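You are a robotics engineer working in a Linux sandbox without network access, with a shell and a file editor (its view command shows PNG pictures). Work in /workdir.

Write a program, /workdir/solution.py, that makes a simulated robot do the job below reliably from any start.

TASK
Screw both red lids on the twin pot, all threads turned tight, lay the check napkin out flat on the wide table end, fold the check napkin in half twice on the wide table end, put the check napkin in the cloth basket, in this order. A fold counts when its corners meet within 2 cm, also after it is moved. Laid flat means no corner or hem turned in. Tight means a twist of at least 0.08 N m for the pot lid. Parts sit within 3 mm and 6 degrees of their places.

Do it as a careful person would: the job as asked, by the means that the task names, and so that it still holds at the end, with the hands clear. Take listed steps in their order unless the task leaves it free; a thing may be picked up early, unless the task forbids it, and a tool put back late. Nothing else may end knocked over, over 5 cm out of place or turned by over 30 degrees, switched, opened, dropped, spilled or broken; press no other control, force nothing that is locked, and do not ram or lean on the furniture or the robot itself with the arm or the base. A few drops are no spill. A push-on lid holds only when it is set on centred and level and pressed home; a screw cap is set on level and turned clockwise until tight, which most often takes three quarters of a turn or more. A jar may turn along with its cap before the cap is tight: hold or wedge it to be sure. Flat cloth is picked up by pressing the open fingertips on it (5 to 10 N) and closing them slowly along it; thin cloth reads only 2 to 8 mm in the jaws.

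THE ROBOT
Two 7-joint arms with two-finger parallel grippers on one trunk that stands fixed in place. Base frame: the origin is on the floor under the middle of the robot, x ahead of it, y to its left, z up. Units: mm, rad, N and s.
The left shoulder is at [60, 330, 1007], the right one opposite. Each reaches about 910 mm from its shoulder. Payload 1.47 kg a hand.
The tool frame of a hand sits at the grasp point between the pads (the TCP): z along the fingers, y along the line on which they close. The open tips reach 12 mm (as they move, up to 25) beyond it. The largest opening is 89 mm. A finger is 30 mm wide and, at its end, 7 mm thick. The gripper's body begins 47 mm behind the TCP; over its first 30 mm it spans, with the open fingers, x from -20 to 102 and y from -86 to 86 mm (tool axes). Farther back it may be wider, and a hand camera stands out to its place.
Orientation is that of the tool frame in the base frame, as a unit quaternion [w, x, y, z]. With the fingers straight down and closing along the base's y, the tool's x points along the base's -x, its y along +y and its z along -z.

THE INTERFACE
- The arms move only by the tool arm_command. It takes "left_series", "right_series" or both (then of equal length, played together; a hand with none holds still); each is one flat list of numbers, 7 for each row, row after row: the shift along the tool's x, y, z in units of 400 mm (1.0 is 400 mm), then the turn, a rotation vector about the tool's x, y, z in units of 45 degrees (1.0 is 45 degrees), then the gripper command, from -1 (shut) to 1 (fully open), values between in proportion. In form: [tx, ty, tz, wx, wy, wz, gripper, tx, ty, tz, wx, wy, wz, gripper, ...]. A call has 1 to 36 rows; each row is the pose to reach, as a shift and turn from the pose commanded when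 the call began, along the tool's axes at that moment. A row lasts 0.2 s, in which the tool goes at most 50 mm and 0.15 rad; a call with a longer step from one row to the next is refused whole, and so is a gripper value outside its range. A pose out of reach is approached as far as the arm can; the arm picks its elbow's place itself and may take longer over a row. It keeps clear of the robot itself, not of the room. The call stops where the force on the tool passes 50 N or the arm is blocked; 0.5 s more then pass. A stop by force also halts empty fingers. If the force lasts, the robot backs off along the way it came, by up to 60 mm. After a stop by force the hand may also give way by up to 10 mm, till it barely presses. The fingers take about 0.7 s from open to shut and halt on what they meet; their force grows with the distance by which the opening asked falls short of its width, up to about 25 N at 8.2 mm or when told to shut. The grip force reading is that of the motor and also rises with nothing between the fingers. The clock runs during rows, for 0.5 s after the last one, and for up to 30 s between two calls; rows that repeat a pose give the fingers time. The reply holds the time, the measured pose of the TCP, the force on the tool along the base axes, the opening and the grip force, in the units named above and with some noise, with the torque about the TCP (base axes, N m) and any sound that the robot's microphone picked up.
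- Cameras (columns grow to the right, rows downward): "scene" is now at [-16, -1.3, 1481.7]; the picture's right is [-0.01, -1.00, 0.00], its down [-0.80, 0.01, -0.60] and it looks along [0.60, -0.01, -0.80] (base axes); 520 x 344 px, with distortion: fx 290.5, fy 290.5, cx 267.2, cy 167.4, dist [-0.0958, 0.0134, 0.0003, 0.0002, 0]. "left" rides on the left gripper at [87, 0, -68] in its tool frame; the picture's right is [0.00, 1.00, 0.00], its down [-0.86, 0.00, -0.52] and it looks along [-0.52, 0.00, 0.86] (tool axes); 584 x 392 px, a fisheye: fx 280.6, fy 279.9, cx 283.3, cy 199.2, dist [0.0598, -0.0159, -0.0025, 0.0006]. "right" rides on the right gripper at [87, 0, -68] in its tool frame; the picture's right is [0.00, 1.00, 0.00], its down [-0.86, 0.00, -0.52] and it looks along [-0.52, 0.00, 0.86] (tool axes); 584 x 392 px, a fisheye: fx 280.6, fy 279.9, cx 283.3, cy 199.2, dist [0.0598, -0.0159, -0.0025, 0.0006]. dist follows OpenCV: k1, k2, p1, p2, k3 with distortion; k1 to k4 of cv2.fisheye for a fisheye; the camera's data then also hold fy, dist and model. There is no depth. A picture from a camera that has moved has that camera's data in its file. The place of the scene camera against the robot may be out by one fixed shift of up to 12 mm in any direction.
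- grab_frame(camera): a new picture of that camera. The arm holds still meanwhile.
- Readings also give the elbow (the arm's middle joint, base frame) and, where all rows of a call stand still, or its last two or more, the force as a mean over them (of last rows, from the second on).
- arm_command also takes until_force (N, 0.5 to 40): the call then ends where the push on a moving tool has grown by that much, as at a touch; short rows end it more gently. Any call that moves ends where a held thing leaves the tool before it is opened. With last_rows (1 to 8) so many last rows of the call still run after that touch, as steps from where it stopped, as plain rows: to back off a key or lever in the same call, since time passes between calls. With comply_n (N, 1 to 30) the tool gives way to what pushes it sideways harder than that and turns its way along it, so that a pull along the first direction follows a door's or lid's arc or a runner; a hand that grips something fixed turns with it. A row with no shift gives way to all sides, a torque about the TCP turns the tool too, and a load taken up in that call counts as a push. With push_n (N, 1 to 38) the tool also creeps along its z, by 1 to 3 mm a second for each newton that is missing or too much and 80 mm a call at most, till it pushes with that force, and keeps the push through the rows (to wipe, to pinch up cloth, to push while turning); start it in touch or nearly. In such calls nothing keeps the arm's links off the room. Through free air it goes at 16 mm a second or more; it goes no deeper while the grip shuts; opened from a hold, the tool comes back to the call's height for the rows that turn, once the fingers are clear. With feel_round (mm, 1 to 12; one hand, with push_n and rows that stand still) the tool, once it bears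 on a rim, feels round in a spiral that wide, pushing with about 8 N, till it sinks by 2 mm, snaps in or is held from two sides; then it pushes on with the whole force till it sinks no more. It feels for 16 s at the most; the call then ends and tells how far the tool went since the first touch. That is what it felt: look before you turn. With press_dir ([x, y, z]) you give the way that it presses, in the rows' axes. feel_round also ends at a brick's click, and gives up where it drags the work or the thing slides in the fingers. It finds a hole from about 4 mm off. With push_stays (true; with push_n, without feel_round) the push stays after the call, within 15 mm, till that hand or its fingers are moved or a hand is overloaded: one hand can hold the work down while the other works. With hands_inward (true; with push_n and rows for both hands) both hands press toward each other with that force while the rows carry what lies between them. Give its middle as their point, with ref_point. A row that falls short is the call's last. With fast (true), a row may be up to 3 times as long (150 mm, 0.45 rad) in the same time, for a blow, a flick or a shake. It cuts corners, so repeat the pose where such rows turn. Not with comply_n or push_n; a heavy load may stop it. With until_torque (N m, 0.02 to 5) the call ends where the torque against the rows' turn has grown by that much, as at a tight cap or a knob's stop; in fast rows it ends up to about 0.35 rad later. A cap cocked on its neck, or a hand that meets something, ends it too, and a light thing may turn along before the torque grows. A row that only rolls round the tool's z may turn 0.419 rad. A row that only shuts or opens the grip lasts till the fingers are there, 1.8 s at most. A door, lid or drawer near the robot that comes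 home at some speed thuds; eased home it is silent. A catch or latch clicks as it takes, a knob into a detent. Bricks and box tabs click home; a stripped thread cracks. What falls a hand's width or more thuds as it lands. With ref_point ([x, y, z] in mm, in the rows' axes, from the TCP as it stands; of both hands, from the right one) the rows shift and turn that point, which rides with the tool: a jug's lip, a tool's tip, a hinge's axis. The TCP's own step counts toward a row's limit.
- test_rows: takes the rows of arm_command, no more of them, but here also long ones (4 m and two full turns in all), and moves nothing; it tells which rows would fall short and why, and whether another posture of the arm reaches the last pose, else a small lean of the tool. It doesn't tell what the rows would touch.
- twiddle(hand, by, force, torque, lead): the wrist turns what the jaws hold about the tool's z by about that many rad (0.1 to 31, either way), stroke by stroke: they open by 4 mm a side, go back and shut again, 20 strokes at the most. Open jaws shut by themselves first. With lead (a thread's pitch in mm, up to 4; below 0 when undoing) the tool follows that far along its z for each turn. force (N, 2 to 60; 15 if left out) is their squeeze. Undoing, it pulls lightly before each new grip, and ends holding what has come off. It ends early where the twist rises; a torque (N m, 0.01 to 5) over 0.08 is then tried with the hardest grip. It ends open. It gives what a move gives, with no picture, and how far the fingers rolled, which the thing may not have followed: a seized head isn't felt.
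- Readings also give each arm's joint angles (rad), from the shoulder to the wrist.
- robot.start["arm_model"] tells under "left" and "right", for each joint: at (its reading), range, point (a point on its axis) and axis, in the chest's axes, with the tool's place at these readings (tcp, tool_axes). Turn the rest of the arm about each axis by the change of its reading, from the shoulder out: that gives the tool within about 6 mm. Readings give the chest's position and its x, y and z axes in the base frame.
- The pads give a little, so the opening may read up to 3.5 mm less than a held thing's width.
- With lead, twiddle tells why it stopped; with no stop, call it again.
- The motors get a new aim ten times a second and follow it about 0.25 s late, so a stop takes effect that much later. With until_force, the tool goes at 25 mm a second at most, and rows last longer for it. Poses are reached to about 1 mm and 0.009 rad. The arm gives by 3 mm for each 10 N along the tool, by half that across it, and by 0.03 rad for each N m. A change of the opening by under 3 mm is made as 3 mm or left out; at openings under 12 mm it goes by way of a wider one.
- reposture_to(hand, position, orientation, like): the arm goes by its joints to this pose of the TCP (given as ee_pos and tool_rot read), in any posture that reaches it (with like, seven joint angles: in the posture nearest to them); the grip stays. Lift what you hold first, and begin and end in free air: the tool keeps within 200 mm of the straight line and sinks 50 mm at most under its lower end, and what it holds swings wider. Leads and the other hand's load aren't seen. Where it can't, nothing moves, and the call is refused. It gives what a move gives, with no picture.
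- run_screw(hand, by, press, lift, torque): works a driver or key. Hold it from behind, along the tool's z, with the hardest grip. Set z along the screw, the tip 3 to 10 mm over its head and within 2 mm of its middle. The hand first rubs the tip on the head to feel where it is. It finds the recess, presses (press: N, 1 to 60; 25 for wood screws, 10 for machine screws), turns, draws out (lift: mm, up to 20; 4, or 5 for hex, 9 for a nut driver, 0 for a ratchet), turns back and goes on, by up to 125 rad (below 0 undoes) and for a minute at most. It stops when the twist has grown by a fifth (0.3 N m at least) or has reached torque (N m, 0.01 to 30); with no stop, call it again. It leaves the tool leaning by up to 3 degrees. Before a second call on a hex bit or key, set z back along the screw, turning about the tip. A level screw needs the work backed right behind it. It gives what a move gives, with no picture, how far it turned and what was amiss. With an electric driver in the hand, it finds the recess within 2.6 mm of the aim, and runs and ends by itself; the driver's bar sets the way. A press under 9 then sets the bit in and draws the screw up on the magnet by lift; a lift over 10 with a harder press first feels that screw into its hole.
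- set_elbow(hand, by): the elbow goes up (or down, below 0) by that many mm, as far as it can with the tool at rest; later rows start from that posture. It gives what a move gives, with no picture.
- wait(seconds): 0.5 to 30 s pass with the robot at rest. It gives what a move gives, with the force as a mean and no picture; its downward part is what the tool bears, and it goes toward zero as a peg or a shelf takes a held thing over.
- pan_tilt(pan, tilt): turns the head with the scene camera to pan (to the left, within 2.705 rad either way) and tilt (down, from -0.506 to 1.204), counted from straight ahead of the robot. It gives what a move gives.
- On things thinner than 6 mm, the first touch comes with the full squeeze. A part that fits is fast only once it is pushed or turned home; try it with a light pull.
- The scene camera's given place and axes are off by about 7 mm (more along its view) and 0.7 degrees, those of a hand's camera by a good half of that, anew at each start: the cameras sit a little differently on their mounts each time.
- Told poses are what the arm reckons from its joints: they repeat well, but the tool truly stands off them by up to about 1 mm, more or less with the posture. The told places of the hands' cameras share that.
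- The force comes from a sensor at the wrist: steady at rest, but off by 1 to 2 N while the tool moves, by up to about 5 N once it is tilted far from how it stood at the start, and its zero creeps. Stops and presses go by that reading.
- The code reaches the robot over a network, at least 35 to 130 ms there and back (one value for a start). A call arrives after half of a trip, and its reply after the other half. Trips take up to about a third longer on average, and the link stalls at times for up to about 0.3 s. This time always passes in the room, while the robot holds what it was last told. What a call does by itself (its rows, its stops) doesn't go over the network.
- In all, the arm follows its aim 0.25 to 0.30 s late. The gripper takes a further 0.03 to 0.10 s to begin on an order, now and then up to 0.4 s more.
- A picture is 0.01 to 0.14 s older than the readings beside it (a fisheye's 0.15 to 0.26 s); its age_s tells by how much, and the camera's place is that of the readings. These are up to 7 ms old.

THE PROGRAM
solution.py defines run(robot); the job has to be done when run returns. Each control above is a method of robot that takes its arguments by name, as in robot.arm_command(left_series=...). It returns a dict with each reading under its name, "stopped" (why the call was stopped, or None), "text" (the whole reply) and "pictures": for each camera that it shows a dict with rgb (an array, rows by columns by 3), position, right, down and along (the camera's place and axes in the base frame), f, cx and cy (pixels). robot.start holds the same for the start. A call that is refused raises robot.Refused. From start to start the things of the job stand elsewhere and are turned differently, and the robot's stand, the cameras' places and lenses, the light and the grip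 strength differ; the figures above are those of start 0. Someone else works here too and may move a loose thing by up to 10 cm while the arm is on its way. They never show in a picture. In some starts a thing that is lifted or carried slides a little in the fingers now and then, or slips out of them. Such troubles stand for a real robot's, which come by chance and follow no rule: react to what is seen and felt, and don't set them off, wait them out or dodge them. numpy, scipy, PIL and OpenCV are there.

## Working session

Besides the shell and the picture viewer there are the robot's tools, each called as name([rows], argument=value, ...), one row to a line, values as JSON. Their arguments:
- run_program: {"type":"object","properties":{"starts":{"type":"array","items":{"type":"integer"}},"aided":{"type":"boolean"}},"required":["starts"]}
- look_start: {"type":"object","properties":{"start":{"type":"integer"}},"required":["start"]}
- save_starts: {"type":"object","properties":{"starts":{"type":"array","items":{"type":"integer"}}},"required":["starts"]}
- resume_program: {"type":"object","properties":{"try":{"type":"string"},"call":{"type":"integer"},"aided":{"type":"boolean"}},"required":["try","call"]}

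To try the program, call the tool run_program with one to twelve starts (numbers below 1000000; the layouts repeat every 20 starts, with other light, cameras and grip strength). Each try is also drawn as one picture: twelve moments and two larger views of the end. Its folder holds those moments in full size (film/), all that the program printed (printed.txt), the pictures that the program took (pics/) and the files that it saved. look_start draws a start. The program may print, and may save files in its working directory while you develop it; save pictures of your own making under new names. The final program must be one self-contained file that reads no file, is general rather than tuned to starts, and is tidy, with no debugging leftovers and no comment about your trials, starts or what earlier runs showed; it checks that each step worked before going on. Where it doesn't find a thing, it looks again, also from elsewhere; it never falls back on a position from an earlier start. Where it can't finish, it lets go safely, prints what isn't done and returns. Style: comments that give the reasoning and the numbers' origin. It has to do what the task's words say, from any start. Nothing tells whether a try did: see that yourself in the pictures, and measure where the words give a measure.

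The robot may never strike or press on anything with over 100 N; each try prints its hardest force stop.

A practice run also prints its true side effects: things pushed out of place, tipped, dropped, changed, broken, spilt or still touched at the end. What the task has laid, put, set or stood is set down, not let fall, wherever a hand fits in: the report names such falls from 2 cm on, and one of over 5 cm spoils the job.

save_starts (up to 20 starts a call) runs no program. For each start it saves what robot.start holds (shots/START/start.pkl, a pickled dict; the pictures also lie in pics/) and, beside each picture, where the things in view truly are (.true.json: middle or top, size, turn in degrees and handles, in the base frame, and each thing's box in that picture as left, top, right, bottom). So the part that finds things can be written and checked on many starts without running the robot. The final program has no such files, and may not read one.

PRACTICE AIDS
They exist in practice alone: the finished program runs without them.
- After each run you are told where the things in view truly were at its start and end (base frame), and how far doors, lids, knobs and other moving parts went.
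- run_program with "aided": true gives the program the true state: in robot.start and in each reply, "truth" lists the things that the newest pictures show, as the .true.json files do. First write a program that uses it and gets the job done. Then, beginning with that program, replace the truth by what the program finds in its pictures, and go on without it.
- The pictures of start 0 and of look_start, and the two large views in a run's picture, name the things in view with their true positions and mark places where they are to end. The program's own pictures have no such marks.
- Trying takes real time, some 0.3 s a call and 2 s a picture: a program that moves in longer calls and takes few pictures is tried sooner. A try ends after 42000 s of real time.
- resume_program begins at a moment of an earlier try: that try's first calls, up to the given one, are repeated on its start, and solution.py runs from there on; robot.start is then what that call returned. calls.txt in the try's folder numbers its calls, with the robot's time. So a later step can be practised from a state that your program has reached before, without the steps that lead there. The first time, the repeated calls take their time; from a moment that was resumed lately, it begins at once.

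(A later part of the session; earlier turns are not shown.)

```bash
cd /workdir; cat src/10_head.py src/20_camera.py src/30_body.py
```

```text
"""Screw the lids on the twin pot, then spread, fold and put away the check napkin.

Lengths are mm, angles degrees unless named otherwise; places are in the base frame.
"""
from contextlib import suppress
from dataclasses import dataclass, replace
from itertools import permutations

import cv2
import numpy as np
from scipy import ndimage
from scipy.optimize import least_squares
from scipy.spatial.transform import Rotation

# Sizes of the furniture and the things, as measured. Their places are always looked for.
TABLE_Z = 720.0                    # height of the table top
TABLE_DEPTH = 360.0                # of the wide table end, front to back
TRAY_FLOOR, TRAY_HEIGHT = 4.0, 12.0
LID_RADIUS, LID_HEIGHT = 29.0, 14.0
RIM_RADIUS = 24.4                  # middle of the thin rim of a pot's neck
RIM_Z = TABLE_Z + TRAY_FLOOR + 70.0
NECK_SPACING = 82.0
BASKET_SIZE, BASKET_HEIGHT, BASKET_FLOOR = np.array([260.0, 200.0]), 35.0, 4.0
LONG, SHORT = 410.0, 273.0         # the napkin's hems
DIAGONAL = float(np.hypot(LONG, SHORT))

# The robot.
SIDE = {"left": 1, "right": -1}    # sign of y on that hand's side
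OTHER = {"left": "right", "right": "left"}
OPEN = 89.0
TIP = 25.0                         # the fingertips lie this far past the TCP up to 60 mm of opening
FINGER_WIDTH, FINGER_THICKNESS = 30.0, 7.0


class Setback(Exception):
    """A step did not work; the caller looks again and retries."""


def unit(vector):
    vector = np.asarray(vector, float)
    return vector / np.linalg.norm(vector)


def heading(angle):
    """Level unit vector(s) at that angle from the base's x."""
    angle = np.radians(angle)
    return np.stack([np.cos(angle), np.sin(angle)], -1)


def bearing(vector):
    return float(np.degrees(np.arctan2(vector[1], vector[0])))


def across(vector):
    """The level vector a quarter turn to the left."""
    return np.array([-vector[1], vector[0]])


def distance(a, b):
    return float(np.linalg.norm(np.subtract(a, b)))


def above(place, height):
    """The point that high over the table top."""
    return np.array([place[0], place[1], TABLE_Z + height])


# ---------------------------------------------------------------- cameras

# A hand camera's nominal mount in the tool frame: its place, and its right, down and along.
MOUNT_PLACE = np.array([87.0, 0.0, -68.0])
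MOUNT_PITCH = 31.2
MOUNT_AXES = Rotation.from_euler("y", -MOUNT_PITCH, degrees=True).apply([[0, 1, 0], [-1, 0, 0], [0, 0, 1]])


class View:
    """A picture with its lens and the camera's place."""

    def __init__(self, picture, place=None, axes=None):
        self.rgb = picture["rgb"]
        self.place = np.array(picture["position"] if place is None else place, float)
        self.axes = np.array([picture[k] for k in ("right", "down", "along")] if axes is None else axes, float)
        self.focal = np.array([picture["f"], picture.get("fy", picture["f"])])
        self.centre = np.array([picture["cx"], picture["cy"]])
        self.dist = np.array(picture["dist"], float)
        self.fisheye = picture["model"] == "fisheye"
        # Pixels that show the room. The fisheye goes dark 310 px from its centre.
        rows, columns = np.indices(self.rgb.shape[:2])
        self.clear = (np.hypot(columns - self.centre[0], rows - self.centre[1]) < 310).astype(np.uint8)

    def project(self, points):
        x, y, z = np.moveaxis((np.asarray(points, float) - self.place) @ self.axes.T, -1, 0)
        k = self.dist
        if self.fisheye:
            radius = np.hypot(x, y) + 1e-9
            angle = np.arctan2(radius, z)
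            scale = angle * np.polyval([k[3], k[2], k[1], k[0], 1], angle ** 2) / radius
            u, v = x * scale, y * scale
        else:
            x, y = x / np.maximum(z, 1e-3), y / np.maximum(z, 1e-3)
            r2 = x * x + y * y
            scale = np.polyval([k[4], k[1], k[0], 1], r2)
            u = x * scale + 2 * k[2] * x * y + k[3] * (r2 + 2 * x * x)
            v = y * scale + 2 * k[3] * x * y + k[2] * (r2 + 2 * y * y)
        return np.stack([u, v], -1) * self.focal + self.centre

    def sample(self, points):
        """Colours at a 2-D array of points, and whether each of them is in sight."""
        pixels = np.clip(self.project(points), -1e4, 1e4).astype(np.float32)
        rgb = cv2.remap(self.rgb.astype(np.float32), pixels, None, cv2.INTER_LINEAR)
        return rgb, cv2.remap(self.clear, pixels, None, cv2.INTER_NEAREST) > 0

    def onto(self, points, z):
        """Where the sight lines through these points meet the level z."""
        rays = np.asarray(points, float) - self.place
        return (self.place + rays * (z - self.place[2]) / rays[..., 2:])[..., :2]


class Plan:
    """A view redrawn from straight above, true to scale for things on the level z."""

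    def __init__(self, view, centre, half, z, cell=1.0):
        self.view, self.z, self.cell = view, z, cell
        half = np.broadcast_to(half, 2)
        self.origin = np.asarray(centre[:2], float) - half
        self.xy = self.origin + cell * np.moveaxis(np.indices((2 * half / cell).astype(int) + 1), 0, -1)
        self.rgb, self.seen = view.sample(np.dstack([self.xy, np.full(self.xy.shape[:2], z)]))
        # Log ratios to green depend little on light and shade, and a camera's cast shifts them
        # by under 0.08. (redness, blueness): table (1.0, 0.1), tray (-0.7, -0.4), basket
        # (0.2, -0.4), napkin from white (0, -0.1) to yellow (0.15, -0.9). The 4 tames dark noise.
        logs = np.log(cv2.GaussianBlur(self.rgb, (0, 0), 0.8) + 4)
        self.redness, self.blueness = logs[..., 0] - logs[..., 1], logs[..., 2] - logs[..., 1]

    def index(self, places):
        return (np.asarray(places, float) - self.origin) / self.cell

    def at(self, layer, places):
        """A layer's values at these places; zero off the plan."""
        return ndimage.map_coordinates(layer.astype(np.float32), np.moveaxis(self.index(places), -1, 0), order=1)

    def inside(self, polygon):
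        """Mask of the convex hull of these places."""
        mask = np.zeros(self.seen.shape, np.uint8)
        hull = cv2.convexHull(np.round(self.index(polygon)[:, ::-1]).astype(np.int32))
        return cv2.fillConvexPoly(mask, hull, 1) > 0

    def disc(self, diameter):
        size = 2 * int(diameter / self.cell / 2) + 1
        return cv2.getStructuringElement(cv2.MORPH_ELLIPSE, (size, size))

    def opened(self, mask, diameter):
        return cv2.morphologyEx(mask.astype(np.uint8), cv2.MORPH_OPEN, self.disc(diameter)) > 0

    def closed(self, mask, diameter):
        return cv2.morphologyEx(mask.astype(np.uint8), cv2.MORPH_CLOSE, self.disc(diameter)) > 0

    def grown(self, mask, by):
        return cv2.dilate(mask.astype(np.uint8), self.disc(2 * by)) > 0

    def shrunk(self, mask, by):
        return ~self.grown(~mask, by)

    def mean(self, layer, weight, sigma):
        """A layer's local mean over the masked or weighted cells."""
        total, count = (cv2.GaussianBlur((weight * part).astype(np.float32), (0, 0), sigma / self.cell)
                        for part in (layer, 1))
        return total / (count + 1e-9)

    def area(self, mask):
        return float(mask.sum()) * self.cell ** 2


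def best_patch(mask, weight=None):
    """The connected part of a mask that holds the most weight (or area)."""
    labels, count = ndimage.label(mask)
    if not count:
        return mask
    return labels == 1 + np.argmax(ndimage.sum(mask if weight is None else weight, labels, range(1, count + 1)))


def mounted_view(picture, error):
    """A hand camera's view in the tool frame; error is its mount's shift (mm) and turn (rad)."""
    return View(picture, MOUNT_PLACE + error[:3], Rotation.from_rotvec(error[3:]).apply(MOUNT_AXES))


def finger_outline(opening):
    """Points on the open fingers' silhouette, the edges' directions and a point inside (tool frame).

    The four edges of a finger: its end, the end and the rear side of its pad, and its back."""
    face = opening / 2 + 1.3       # the pad's rounded border lies this far behind its face
    edges = [((15, face + 2, 11), (15, face + 5, 11), 4),
             ((12, face + 0.25, 12), (-10, face + 0.25, 12), 10),
             ((-15, face - 0.15, 8), (-15, face - 0.15, -14), 10),
             ((15, face + 7.5, 10), (15, face + 7.5, -1), 7)]
    rows = [np.array([point, unit(np.subtract(end, start)), (0, face + 2, 0)]) * [1, side, 1]
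            for side in (1, -1) for start, end, count in edges for point in np.linspace(start, end, count)]
    return np.moveaxis(np.array(rows), 1, 0)


def find_finger_edges(picture, opening, error, search):
    """Where the fingers' outline shows in a picture: pixels, outward normals and which are good."""
    view = mounted_view(picture, error)
    points, directions, inner = finger_outline(opening)
    pixels = view.project(points)
    normals = (view.project(points + directions) - pixels)[:, ::-1] * [1, -1]
    normals /= np.linalg.norm(normals, axis=1, keepdims=True)
    normals *= np.sign(((pixels - view.project(inner)) * normals).sum(1))[:, None]
    # The fingers are dark and grey; everything behind them is brighter or more colourful.
    rgb = view.rgb.astype(np.float32)
    vivid = ndimage.gaussian_filter(np.sqrt(2 * rgb.max(2) - rgb.min(2)), 0.7)

    def read(where):
        return ndimage.map_coordinates(vivid, [where[..., 1], where[..., 0]], order=1, mode="nearest")

    shifts = np.moveaxis(np.indices((2 * search + 1,) * 2) - search, 0, -1).reshape(-1, 1, 2)
    for finger in (points[:, 1] > 0, points[:, 1] < 0):
        tried, out = pixels[finger] + shifts, normals[finger]
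        score = np.clip(read(tried + 1.5 * out) - read(tried - 1.5 * out), -1, 2)
        score -= 0.15 * np.clip(read(tried - 3 * out) - 8, 0, 9)
        pixels[finger] = tried[score.sum(1).argmax()]
    offsets = np.arange(-3, 3.01, 0.1)
    lines = pixels[:, None] + offsets[:, None] * normals[:, None]
    rise = read(lines + 0.8 * normals[:, None]) ** 2 - read(lines - 0.8 * normals[:, None]) ** 2
    best = rise.argmax(1)
    good = (rise.max(1) > 12) & (best > 0) & (best < len(offsets) - 1)
    return lines[np.arange(len(best)), best], normals, good


def mount_error(picture, opening):
    """How a hand camera really sits, from its own open fingers, and what share of their outline fits.

    Mounts are off by some 4 mm and 0.4 degrees (the weak priors), too much for a lid on its neck."""
    error, points = np.zeros(6), finger_outline(opening)[0]
    for search in (24, 0):
        pixels, normals, good = find_finger_edges(picture, opening, error, search)

        def misfit(guess):
            gaps = ((mounted_view(picture, guess).project(points) - pixels) * normals).sum(1)
            return np.concatenate([good * gaps, guess[:3] / 4, guess[3:] / 0.005])

        error = least_squares(misfit, error, loss="cauchy", f_scale=0.5 + search / 8,
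                              x_scale=[1, 1, 1, 0.005, 0.005, 0.005]).x
    return error, np.mean(good & (np.abs(misfit(error)[:len(good)]) < 0.7))

# ---------------------------------------------------------------- the arms

FINGERS_DOWN = Rotation.from_euler("y", 180, degrees=True)
ROW_SHIFT, ROW_TURN, ROW_ROLL, CALL_ROWS = 45.0, 7.8, 22.0, 36    # a little under the interface's limits
WRIST_BEHIND, WRIST_ASIDE = 247.0, 76.0    # the wrist's centre from the TCP, by the arm model
WRIST_REACH = 625.0                        # the straight arm has 649; the rest keeps the elbow bent


@dataclass(frozen=True)
class Pose:
    """Where a hand's fingertips are, and how it is turned and opened.

    At yaw 180 the jaws close along y and the camera is on the far side; the last joint allows
    about 175 degrees either way of the arm's bearing plus 180, so yaw isn't wrapped. lean is a
    level vector: how many degrees the fingers point that way off straight down."""
    tip: np.ndarray
    yaw: float = 180.0
    lean: tuple = (0.0, 0.0)
    opening: float = 0.0

    @property
    def rotation(self):
        swing = Rotation.from_rotvec([self.lean[1], -self.lean[0], 0], degrees=True)
        return swing * Rotation.from_euler("z", self.yaw, degrees=True) * FINGERS_DOWN

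    @property
    def tcp(self):
        return self.tip - self.rotation.apply([0, 0, TIP])

    def shifted(self, by):
        return replace(self, tip=self.tip + by)

    def toward(self, goal, share):
        def mix(a, b):
            return np.add(a, share * np.subtract(b, a))
        return Pose(mix(self.tip, goal.tip), float(mix(self.yaw, goal.yaw)), mix(self.lean, goal.lean),
                    float(mix(self.opening, goal.opening)))


def shoulder(hand):
    return np.array([60.0, 330.0 * SIDE[hand], 1007.0])


def parked(hand):
    """To the side, out of the other hand's and the head's way."""
    return Pose(above((350, 440 * SIDE[hand]), 240), opening=OPEN)


def arm_bearing(hand, place):
    return bearing(np.subtract(place[:2], shoulder(hand)[:2]))


def within_reach(hand, pose):
    along = pose.rotation.apply([0, 0, 1])
    offset = pose.tcp - WRIST_BEHIND * along - shoulder(hand)
    aside = np.linalg.norm(np.cross(offset, along)) - WRIST_ASIDE
    return np.hypot(offset @ along, aside) <= WRIST_REACH


def leaning(hand, pose, direction=None):
    """The pose, leant along direction (else away from the shoulder) just enough to be reached."""
    direction = heading(arm_bearing(hand, pose.tip)) if direction is None else np.asarray(direction)
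    for extra in range(0, 66, 2):
        leant = replace(pose, lean=np.add(pose.lean, extra * direction))
        if within_reach(hand, leant):
            return leant
    raise Setback("out of the arm's reach")


def jaw_yaw(closing, near):
    """Of the yaws at which the jaws close along that level vector, the one next to near."""
    yaw = bearing(closing) - 90
    return yaw + 180 * round((near - yaw) / 180)


class Body:
    """The robot in terms of fingertip poses, with its latest readings."""

    def __init__(self, robot):
        self.robot = robot
        self.readings = dict(robot.start)
        self.asked = {hand: min(self.opening(hand), OPEN) for hand in SIDE}
        self.mount = {hand: np.zeros(6) for hand in SIDE}
        self.mount_fit = {hand: 0.0 for hand in SIDE}
        for hand in SIDE:
            if hand in robot.start["pictures"]:
                self.calibrate(hand, robot.start["pictures"][hand])

    def opening(self, hand):
        return self.readings[hand + "_opening"]

    def force(self, hand):
        return np.array(self.readings[hand + "_ft_force"])

    def twist(self, hand):
        """Torque that resists a clockwise turn about the vertical, N m."""
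        return self.readings[hand + "_ft_torque"][2]

    def pose(self, hand):
        w, *xyz = self.readings[hand + "_tool_rot"]
        rotation = Rotation.from_quat([*xyz, w])
        along = rotation.apply([0, 0, 1])
        level = max(np.hypot(*along[:2]), 1e-9)
        lean = along[:2] / level * np.degrees(np.arctan2(level, -along[2]))
        tip = np.array(self.readings[hand + "_ee_pos"]) + TIP * along
        yaw = np.degrees((Pose(tip, 0.0, lean).rotation.inv() * rotation).as_rotvec() @ [0, 0, -1])
        # The last joint tells which full turn the yaw is in.
        rough = arm_bearing(hand, tip) + 180 + SIDE[hand] * np.degrees(self.readings[hand + "_joint angles"][6])
        return Pose(tip, yaw + 360 * round((rough - yaw) / 360), lean, self.asked[hand])

    def move(self, paths, step=ROW_SHIFT, rows=1, rest=0, **options):
        """Take each hand through its list of poses, in step with the other.

        A leg has at least rows rows of at most step mm; rest rows then stand still. Returns whether
        a stop asked for in options came; any other stop is a Setback."""
        last = {hand: self.pose(hand) for hand in paths}
        series = {hand: [] for hand in paths}
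        for leg in zip(*paths.values()):
            goals = dict(zip(paths, leg))
            count = max(rows, *(self.rows_needed(last[hand], goals[hand], step) for hand in paths))
            for hand in paths:
                series[hand] += [last[hand].toward(goals[hand], (i + 1) / count) for i in range(count)]
            last = goals
        for hand in paths:
            series[hand] += [last[hand]] * rest
        for first in range(0, len(next(iter(series.values()))), CALL_ROWS):
            parts = {hand: poses[first:first + CALL_ROWS] for hand, poses in series.items()}
            stopped = self.send(parts, options)
            if stopped and "as was asked" in stopped:
                return True
            if stopped:
                raise Setback(stopped)
        return False

    @staticmethod
    def rows_needed(start, goal, step):
        shift, tilt = distance(start.tip, goal.tip), distance(start.lean, goal.lean)
        only_rolls = shift == 0 and tilt == 0
        turn = (abs(goal.yaw - start.yaw) + tilt) / (ROW_ROLL if only_rolls else ROW_TURN)
        return int(np.ceil(max(shift / step, turn)))

    def send(self, series, options):
        """One call of arm_command, its rows counted from where the tools stand."""
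        arguments = {}
        for hand, poses in series.items():
            start = self.pose(hand)
            back = start.rotation.inv()
            rows = [[*back.apply(pose.tcp - start.tcp) / 400, *(back * pose.rotation).as_rotvec() / (np.pi / 4),
                     np.clip(2 * pose.opening / OPEN - 1, -1, 1)] for pose in poses]
            arguments[hand + "_series"] = np.round(rows, 6).ravel().tolist()
        try:
            reply = self.robot.arm_command(**arguments, **options)
        except self.robot.Refused as refusal:
            raise Setback(str(refusal)) from refusal
        self.readings.update(reply)
        self.asked.update({hand: poses[-1].opening for hand, poses in series.items()})
        if "out of reach" in reply["text"] and not reply["stopped"] and any(
                distance(self.pose(hand).tip, poses[-1].tip) > 12 for hand, poses in series.items()):
            return "the arm fell short"
        return reply["stopped"]

    def go(self, hand, *poses, **how):
        return self.move({hand: poses}, **how)

    def grip(self, hands, opening, **how):
        """Change the opening where the hands stand."""
        self.move({hand: [replace(self.pose(hand), opening=opening)] for hand in hands}, **how)

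    def way_to(self, hand, goal):
        """Straight up from the table first, then on to the goal."""
        pose = self.pose(hand)
        return [leaning(hand, replace(pose, tip=above(pose.tip, max(pose.tip[2] - TABLE_Z, 110)))), goal]

    def park(self, *hands):
        paths = {hand: self.way_to(hand, parked(hand)) for hand in hands
                 if distance(self.pose(hand).tip, parked(hand).tip) > 20 or self.opening(hand) < OPEN - 2}
        if paths:
            self.move(paths)
        for hand in hands:
            self.straighten(hand)

    def straighten(self, hand):
        """Bring the elbow back over the line from shoulder to hand; the hand must be in free air.

        Row by row the elbow wanders sideways, till the first joint would meet its end."""
        joints, pose = self.readings[hand + "_joint angles"], self.pose(hand)
        if abs(joints[2]) > 0.7:
            turn = arm_bearing(hand, pose.tip)
            first, last = SIDE[hand] * np.radians([-turn, pose.yaw - turn - 180])
            with suppress(self.robot.Refused):
                self.readings.update(self.robot.reposture_to(
                    hand=hand, position=self.readings[hand + "_ee_pos"], orientation=self.readings[hand + "_tool_rot"],
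                    like=[float(first), 0.2, 0.0, joints[3], 0.0, 1.2, float(last)]))

    def picture(self, camera):
        return self.robot.grab_frame(camera=camera)["pictures"][camera]

    def calibrate(self, hand, picture):
        """Keep the best fit of the camera's mount; a finger before a dark ground fits badly."""
        if self.mount_fit[hand] < 0.9 and self.opening(hand) > OPEN - 2:
            error, fit = mount_error(picture, self.opening(hand))
            if fit > max(self.mount_fit[hand], 0.5):
                self.mount[hand], self.mount_fit[hand] = error, fit

    def look(self, hand):
        """The hand camera's view, placed by the calibrated mount, with the fingers masked out."""
        picture = self.picture(hand)
        self.calibrate(hand, picture)
        local = mounted_view(picture, self.mount[hand])
        tool = View(picture).axes.T @ MOUNT_AXES
        view = View(picture, self.readings[hand + "_ee_pos"] + tool @ local.place, local.axes @ tool.T)
        half = self.opening(hand) / 2
        end = TIP + 1 - 12 * (2 * half / OPEN) ** 3    # the tips draw back by 13 mm as they open
        for side in (1, -1):
            corners = [(x, side * (half + y), z) for x in (-18, 18)
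                       for y, z in ((-1, end), (11, end), (17, end - 16), (-1, -45), (50, -45))]
            cv2.fillConvexPoly(view.clear, cv2.convexHull(local.project(corners).astype(np.int32)), 0)
        return view

    def viewpoint(self, hand, target, height, yaw=180.0, lean=0.0):
        """A pose whose camera is that high over the target and has it in the picture's clear part.

        The fingers hide what lies over 11 degrees below the optical axis, so the target goes 12 above."""
        for extra in range(0, 60, 4):
            pose = Pose(np.zeros(3), yaw, lean * -heading(yaw) + extra * heading(arm_bearing(hand, target)), OPEN)
            sight = pose.rotation.apply(Rotation.from_euler("y", 12 - MOUNT_PITCH, degrees=True).apply([0, 0, 1]))
            camera = target + sight * height / sight[2]
            pose = pose.shifted(camera - pose.tcp - pose.rotation.apply(MOUNT_PLACE))
            if within_reach(hand, pose):
                return pose
        raise Setback("no viewpoint within reach")

    def look_at(self, hand, target, height, yaw=180.0, lean=0.0, alone=False):
        """A view of the target from a viewpoint; if alone, the other hand parks meanwhile."""
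        paths = {hand: self.way_to(hand, self.viewpoint(hand, target, height, yaw, lean))}
        if alone:
            paths[OTHER[hand]] = self.way_to(OTHER[hand], parked(OTHER[hand]))
        # Two rows of rest: the arm lags 0.3 s and the picture another 0.25 s.
        self.move(paths, rest=2)
        view = self.look(hand)
        for moved in paths:
            self.straighten(moved)
        return view
```

```bash
cd /workdir; cat src/35_survey.py src/40_lidvision.py src/50_napvision.py
```

```text
# ---------------------------------------------------------------- seeing the table

def pale(plan):
    """Cells of the napkin's or the basket's colours: neither red, green, blue nor black."""
    return plan.seen & (np.abs(plan.redness - 0.07) < 0.3) & (plan.blueness < 0.12) & (plan.rgb[..., 1] > 28)


def cloth_mask(plan):
    """The cells that show the napkin; none if it isn't in view."""
    light = pale(plan)
    inner = plan.shrunk(light, 3)
    # The checks swing the blueness by 0.05 to 0.2 (root mean square), the basket's weave by under 0.02.
    swing = plan.mean(plan.blueness, inner, 2) - plan.mean(plan.blueness, inner, 10)
    yellow = inner & (plan.blueness < -0.45) & (swing < -0.04) & (plan.mean(swing ** 2, inner, 10) > 0.06 ** 2)
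    if plan.area(yellow) < 300:
        return np.zeros_like(light)
    # The napkin's white and yellow share one tint, and the basket's is 0.09 redder. The blurred
    # border with the table is redder too, so it is taken back in afterward.
    tint = plan.redness + 0.16 * plan.blueness
    own = light & (plan.mean(tint, light, 1.5) < np.median(tint[yellow]) + 0.045)
    # No part of the napkin is farther than a check and a half from yellow, unlike floor and robot.
    own = plan.opened(own & plan.grown(yellow, 22), 5)
    return ndimage.binary_fill_holes(best_patch(plan.closed(light & plan.grown(own, 3), 4), yellow))


def footprint(plan, mask, height):
    """The outline on the table of an upright thing that high, from its silhouette in a plan."""
    low = cv2.convexHull(plan.xy[mask].astype(np.float32))[:, 0]
    high = plan.view.onto(np.column_stack([low, np.full(len(low), plan.z)]), plan.z + height)
    _, shared = cv2.intersectConvexConvex(low, high.astype(np.float32))
    return (low if shared is None else shared[:, 0]).astype(float)


@dataclass
class Layout:
    """What stands where on the table: the tray toward the right hand, the basket toward the left."""
    front: float           # x of the table's front edge
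    tray: np.ndarray       # footprints
    basket: np.ndarray

    @property
    def gap(self):
        return self.basket[:, 1].min() - self.tray[:, 1].max()

    def spot(self, behind, aside=0.0):
        """The place that far behind the front edge and to the left of the gap's middle."""
        return np.array([self.front + behind, self.tray[:, 1].max() + self.gap / 2 + aside])


def survey(view, centre, half):
    """The layout as one view shows it."""
    plan = Plan(view, centre, half, TABLE_Z, 2.0)
    wood = plan.opened(plan.seen & (plan.redness > 0.6), 12)
    if plan.area(wood) < 200 * 200:
        raise Setback("the table is not in view")
    # The lower third of the columns' first wood: fingers or cloth hide the edge in some of them.
    front = np.percentile(plan.xy[wood.argmax(0), 0, 0][wood.any(0)], 35)
    top = plan.inside(plan.xy[wood]) & (np.abs(plan.xy[..., 0] - front - TABLE_DEPTH / 2) < TABLE_DEPTH / 2 + 15)
    green = plan.opened(top & plan.seen & (plan.redness < -0.3) & (plan.blueness < -0.1), 4)
    green &= best_patch(plan.closed(green, 90))    # the pot, 72 wide, splits the tray in two
    tan = best_patch(plan.opened(top & pale(plan) & (plan.blueness < -0.22) & ~plan.grown(cloth_mask(plan), 6), 24))
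    if plan.area(green) < 70 * 70 or plan.area(tan) < 100 * 100:
        raise Setback("the tray or the basket is not in view")
    return Layout(float(front), footprint(plan, green, TRAY_HEIGHT), footprint(plan, tan, BASKET_HEIGHT))

# ---------------------------------------------------------------- seeing the pot and the lids

def lid_red(rgb):
    """High on a lid's top; lower on the dark red table, the lid's ribbed side and all else."""
    return rgb[..., 0] - 0.7 * rgb[..., 1]


def ring_layers(plan, layer, radius, sectors=24):
    """For every cell as a centre, the layer's values at that radius in each direction."""
    layer = cv2.GaussianBlur(layer.astype(np.float32), (0, 0), 0.8 / plan.cell)
    return np.array([cv2.warpAffine(layer, np.float32([[1, 0, -step[1]], [0, 1, -step[0]]]), layer.shape[::-1])
                     for step in heading(np.arange(sectors) * 360 / sectors) * radius / plan.cell])


def peaks(plan, score, least, apart):
    """Places of the score's maxima that reach least, best first."""
    score, found = score.copy(), []
    while score.max() >= least:
        found.append(plan.xy[np.unravel_index(score.argmax(), score.shape)])
        score[np.linalg.norm(plan.xy - found[-1], axis=-1) < apart] = -np.inf
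    return found


def fit_circle(view, centre, z, radius, response):
    """Centre and radius of a level circle near the given one.

    response turns the colours along each spoke (0.2 mm apart) into a peak on the circle."""
    spokes = heading(np.arange(0, 360, 4))
    centre = np.array(centre[:2], float)
    for window in (3.0, 1.6):
        radii = radius + np.arange(-25, 26) * 0.2
        places = centre + radii[:, None] * spokes[:, None]
        rgb, seen = view.sample(np.dstack([places, np.full(places.shape[:2], z)]))
        strength = np.where(np.abs(radii - radius) <= window, response(rgb), -np.inf)
        good = seen.all(1) & (strength.max(1) > 0.25 * np.median(strength.max(1)))
        if good.mean() < 0.4:
            raise Setback("a round outline is hidden")
        hits = places[np.arange(len(spokes)), strength.argmax(1)][good]
        fit = least_squares(lambda c: np.linalg.norm(hits - c[:2], axis=1) - c[2], [*centre, radius],
                            loss="cauchy", f_scale=0.25).x
        centre, radius = fit[:2], fit[2]
    return centre, radius


def find_lids(view, centre, half, z):
    """Middles of the lids whose tops lie about on the level z."""
    plan = Plan(view, centre, half, z)
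    red = lid_red(plan.rgb)
    # A lid is an evenly red disc whose colour falls off in nearly every direction.
    inner = ring_layers(plan, red, LID_RADIUS - 4)
    outer = ring_layers(plan, np.where(plan.seen, red, 0), LID_RADIUS + 4)
    score = np.percentile(inner - outer, 20, axis=0)
    score[(np.percentile(inner, 15, axis=0) < 50) | (plan.redness < 0.35)] = 0
    lids = []
    for guess in peaks(plan, score, 14, 1.8 * LID_RADIUS):
        middle, radius = fit_circle(view, guess, z, LID_RADIUS,
                                    lambda rgb: -ndimage.gaussian_filter1d(lid_red(rgb), 3, axis=1, order=1))
        # A top off the level z looks too large or small; scaling it back finds its true level.
        level = view.place[2] + (z - view.place[2]) * (LID_RADIUS - 0.2) / radius
        lids.append(np.array([*middle, level]))
    return lids


def find_necks(view, centre, half):
    """Middles of the pots' open necks."""
    plan = Plan(view, centre, half, RIM_Z)
    # The rim is a thin lavender ring, lighter than the wall on either side, round a filling.
    blue = plan.rgb[..., 2]
    lavender = (plan.blueness > 0.15) & (np.abs(plan.redness) < 0.3)
    ridge = blue - cv2.GaussianBlur(blue, (0, 0), 2.5)
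    score = np.clip(ring_layers(plan, ridge, RIM_RADIUS, 36), -10, 10).mean(0)
    score[(ring_layers(plan, lavender, RIM_RADIUS - 0.5).mean(0) < 0.6) | (plan.redness > 0.55)
          | (ring_layers(plan, lavender, 8, 8).mean(0) > 0.6)] = 0
    return [fit_circle(view, guess, RIM_Z, RIM_RADIUS,
                       lambda rgb: -ndimage.gaussian_filter1d(rgb[..., 2], 4, axis=1, order=2))[0]
            for guess in peaks(plan, score, 3, 2 * RIM_RADIUS)]



# ---------------------------------------------------------------- seeing the napkin

PINCH = 32.0    # opening before a pinch: it gathers a pleat half as high


class Napkin:
    """The napkin's outline as one view shows it."""

    def __init__(self, view, centre, half, height=2.0):
        self.plan = Plan(view, centre, half, TABLE_Z + height)
        self.mask = cloth_mask(self.plan)
        self.area = self.plan.area(self.mask)
        if self.area < 50 * 50:
            raise Setback("the napkin is not in view")
        contour = max(cv2.findContours(self.mask.astype(np.uint8), cv2.RETR_EXTERNAL, cv2.CHAIN_APPROX_NONE)[0], key=len)
        self.outline = self.plan.xy[contour[:, 0, 1], contour[:, 0, 0]]
        self.middle = self.plan.xy[self.mask].mean(0)

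    def extreme(self, direction):
        return self.outline[(self.outline @ direction).argmax()]

    def tips(self):
        """The outline's pointed places, sharpest first: a free corner has a quarter of cloth round it."""
        share = self.plan.at(self.plan.mean(self.mask | ~self.plan.seen, np.ones_like(self.mask), 7), self.outline)
        found = []
        for place in self.outline[np.argsort(share)]:
            if all(distance(place, other) > 45 for other in found):
                found.append(place)
        return found

    def corners(self):
        """Where the outline's four straight sides meet: near left, near right, far right, far left."""
        box = cv2.boxPoints(cv2.minAreaRect(self.outline.astype(np.float32))).astype(float)
        box = box[np.argsort([-bearing(corner - box.mean(0)) % 360 for corner in box])][[2, 1, 0, 3]]
        lines = []
        for start, end, opposite in zip(box, np.roll(box, -1, 0), np.roll(box, -2, 0)):
            along = (self.outline - start) @ (end - start) / distance(start, end) ** 2
            inward = (self.outline - end) @ (opposite - end) / distance(opposite, end) ** 2
            side = self.outline[(np.abs(along - 0.5) < 0.42) & (inward < 0.4)]
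            if len(side) < 20:
                return box
            line = cv2.fitLine(side.astype(np.float32), cv2.DIST_HUBER, 1.0, 0.01, 0.01).ravel()
            lines.append([*across(line[:2]), across(line[:2]) @ line[2:]])
        pairs = np.stack([np.roll(lines, 1, 0), lines], 1)
        return np.linalg.solve(pairs[..., :2], pairs[..., 2:])[..., 0]

    def aligned(self, direction):
        """A layer that is 1 where the checks run along and across that direction, -1 where aslant."""
        plan, inner = self.plan, self.plan.shrunk(self.mask, 3)
        slopes = np.gradient(plan.mean(plan.blueness, inner, 1.5))
        # Four times the angle makes the four sides of a check alike.
        angle = 4 * (np.arctan2(slopes[1], slopes[0]) - np.radians(bearing(direction)))
        cosine, sine = (plan.mean(part(angle), np.hypot(*slopes) ** 2 * inner, 10) for part in (np.cos, np.sin))
        # On flat cloth the slopes agree by 0.3; where they agree by less, the direction counts less.
        return self.mask * cosine / np.maximum(np.hypot(cosine, sine), 0.2)

    def near_hem(self):
        """The ends, by hand, of a long hem that faces the robot and lies on top; or None.

        Behind such a hem the checks run along it all the way, unlike behind a crease or under a flap."""
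        best, tips = (0.25, None), self.tips()[:7]
        for left, right in permutations(tips, 2):
            along = unit(left - right)
            if LONG - 80 < distance(left, right) < LONG + 15 and along[1] > 0.65:
                line, out = np.linspace(right, left, 24)[2:-2], across(along)
                # Cloth in front of the line, or a wrong length, speaks against it.
                score = (self.plan.at(self.aligned(along), line - 24 * out).mean()
                         - 0.5 * self.plan.at(self.mask, line + 35 * out).mean() - abs(distance(left, right) - LONG) / 400)
                best = max(best, (score, {"left": left, "right": right}), key=lambda option: option[0])
        return best[1]

    def gap_to(self, place):
        return float(np.linalg.norm(self.outline - place, axis=1).min())

    def pinch_near(self, hand, goal, closings, yaw_near):
        """The pinch nearest to goal, along one of these directions, with both fingertips wholly on cloth."""
        places = goal + np.moveaxis(np.mgrid[-70:71:2, -70:71:2], 0, -1).reshape(-1, 2)
        cloth, options = self.plan.shrunk(self.mask, 2), []
        for closing in closings:
            pads = np.array([side * (PINCH / 2 + depth) * closing + width * across(closing) for side in (1, -1)
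                             for depth in (0, FINGER_THICKNESS) for width in np.linspace(-0.5, 0.5, 5) * FINGER_WIDTH])
            fits = places[self.plan.at(cloth, places[:, None] + pads).min(1) > 0.5]
            if len(fits):
                place = fits[np.linalg.norm(fits - goal, axis=1).argmin()]
                pose = pinch_pose(hand, place, closing, yaw_near)
                if pose:
                    # A leaning finger holds with its corner only: 3 degrees count as a millimetre.
                    options.append((distance(place, goal) + np.hypot(*pose.lean) / 3, pose))
        if not options:
            raise Setback("no place to pinch the napkin")
        return min(options, key=lambda option: option[0])[1]


def pinch_pose(hand, place, closing, yaw_near, opening=PINCH):
    """The hand on the table at that place, or None if out of reach.

    Both fingertips must touch, so the hand may lean only about the line on which they close."""
    outward = across(closing) * np.sign(across(closing) @ heading(arm_bearing(hand, place)))
    for lean in range(0, 42, 2):
        height = FINGER_WIDTH / 2 * np.sin(np.radians(lean))
        pose = Pose(above(place, height), jaw_yaw(closing, yaw_near), lean * outward, opening)
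        if within_reach(hand, pose):
            return pose
    return None
```

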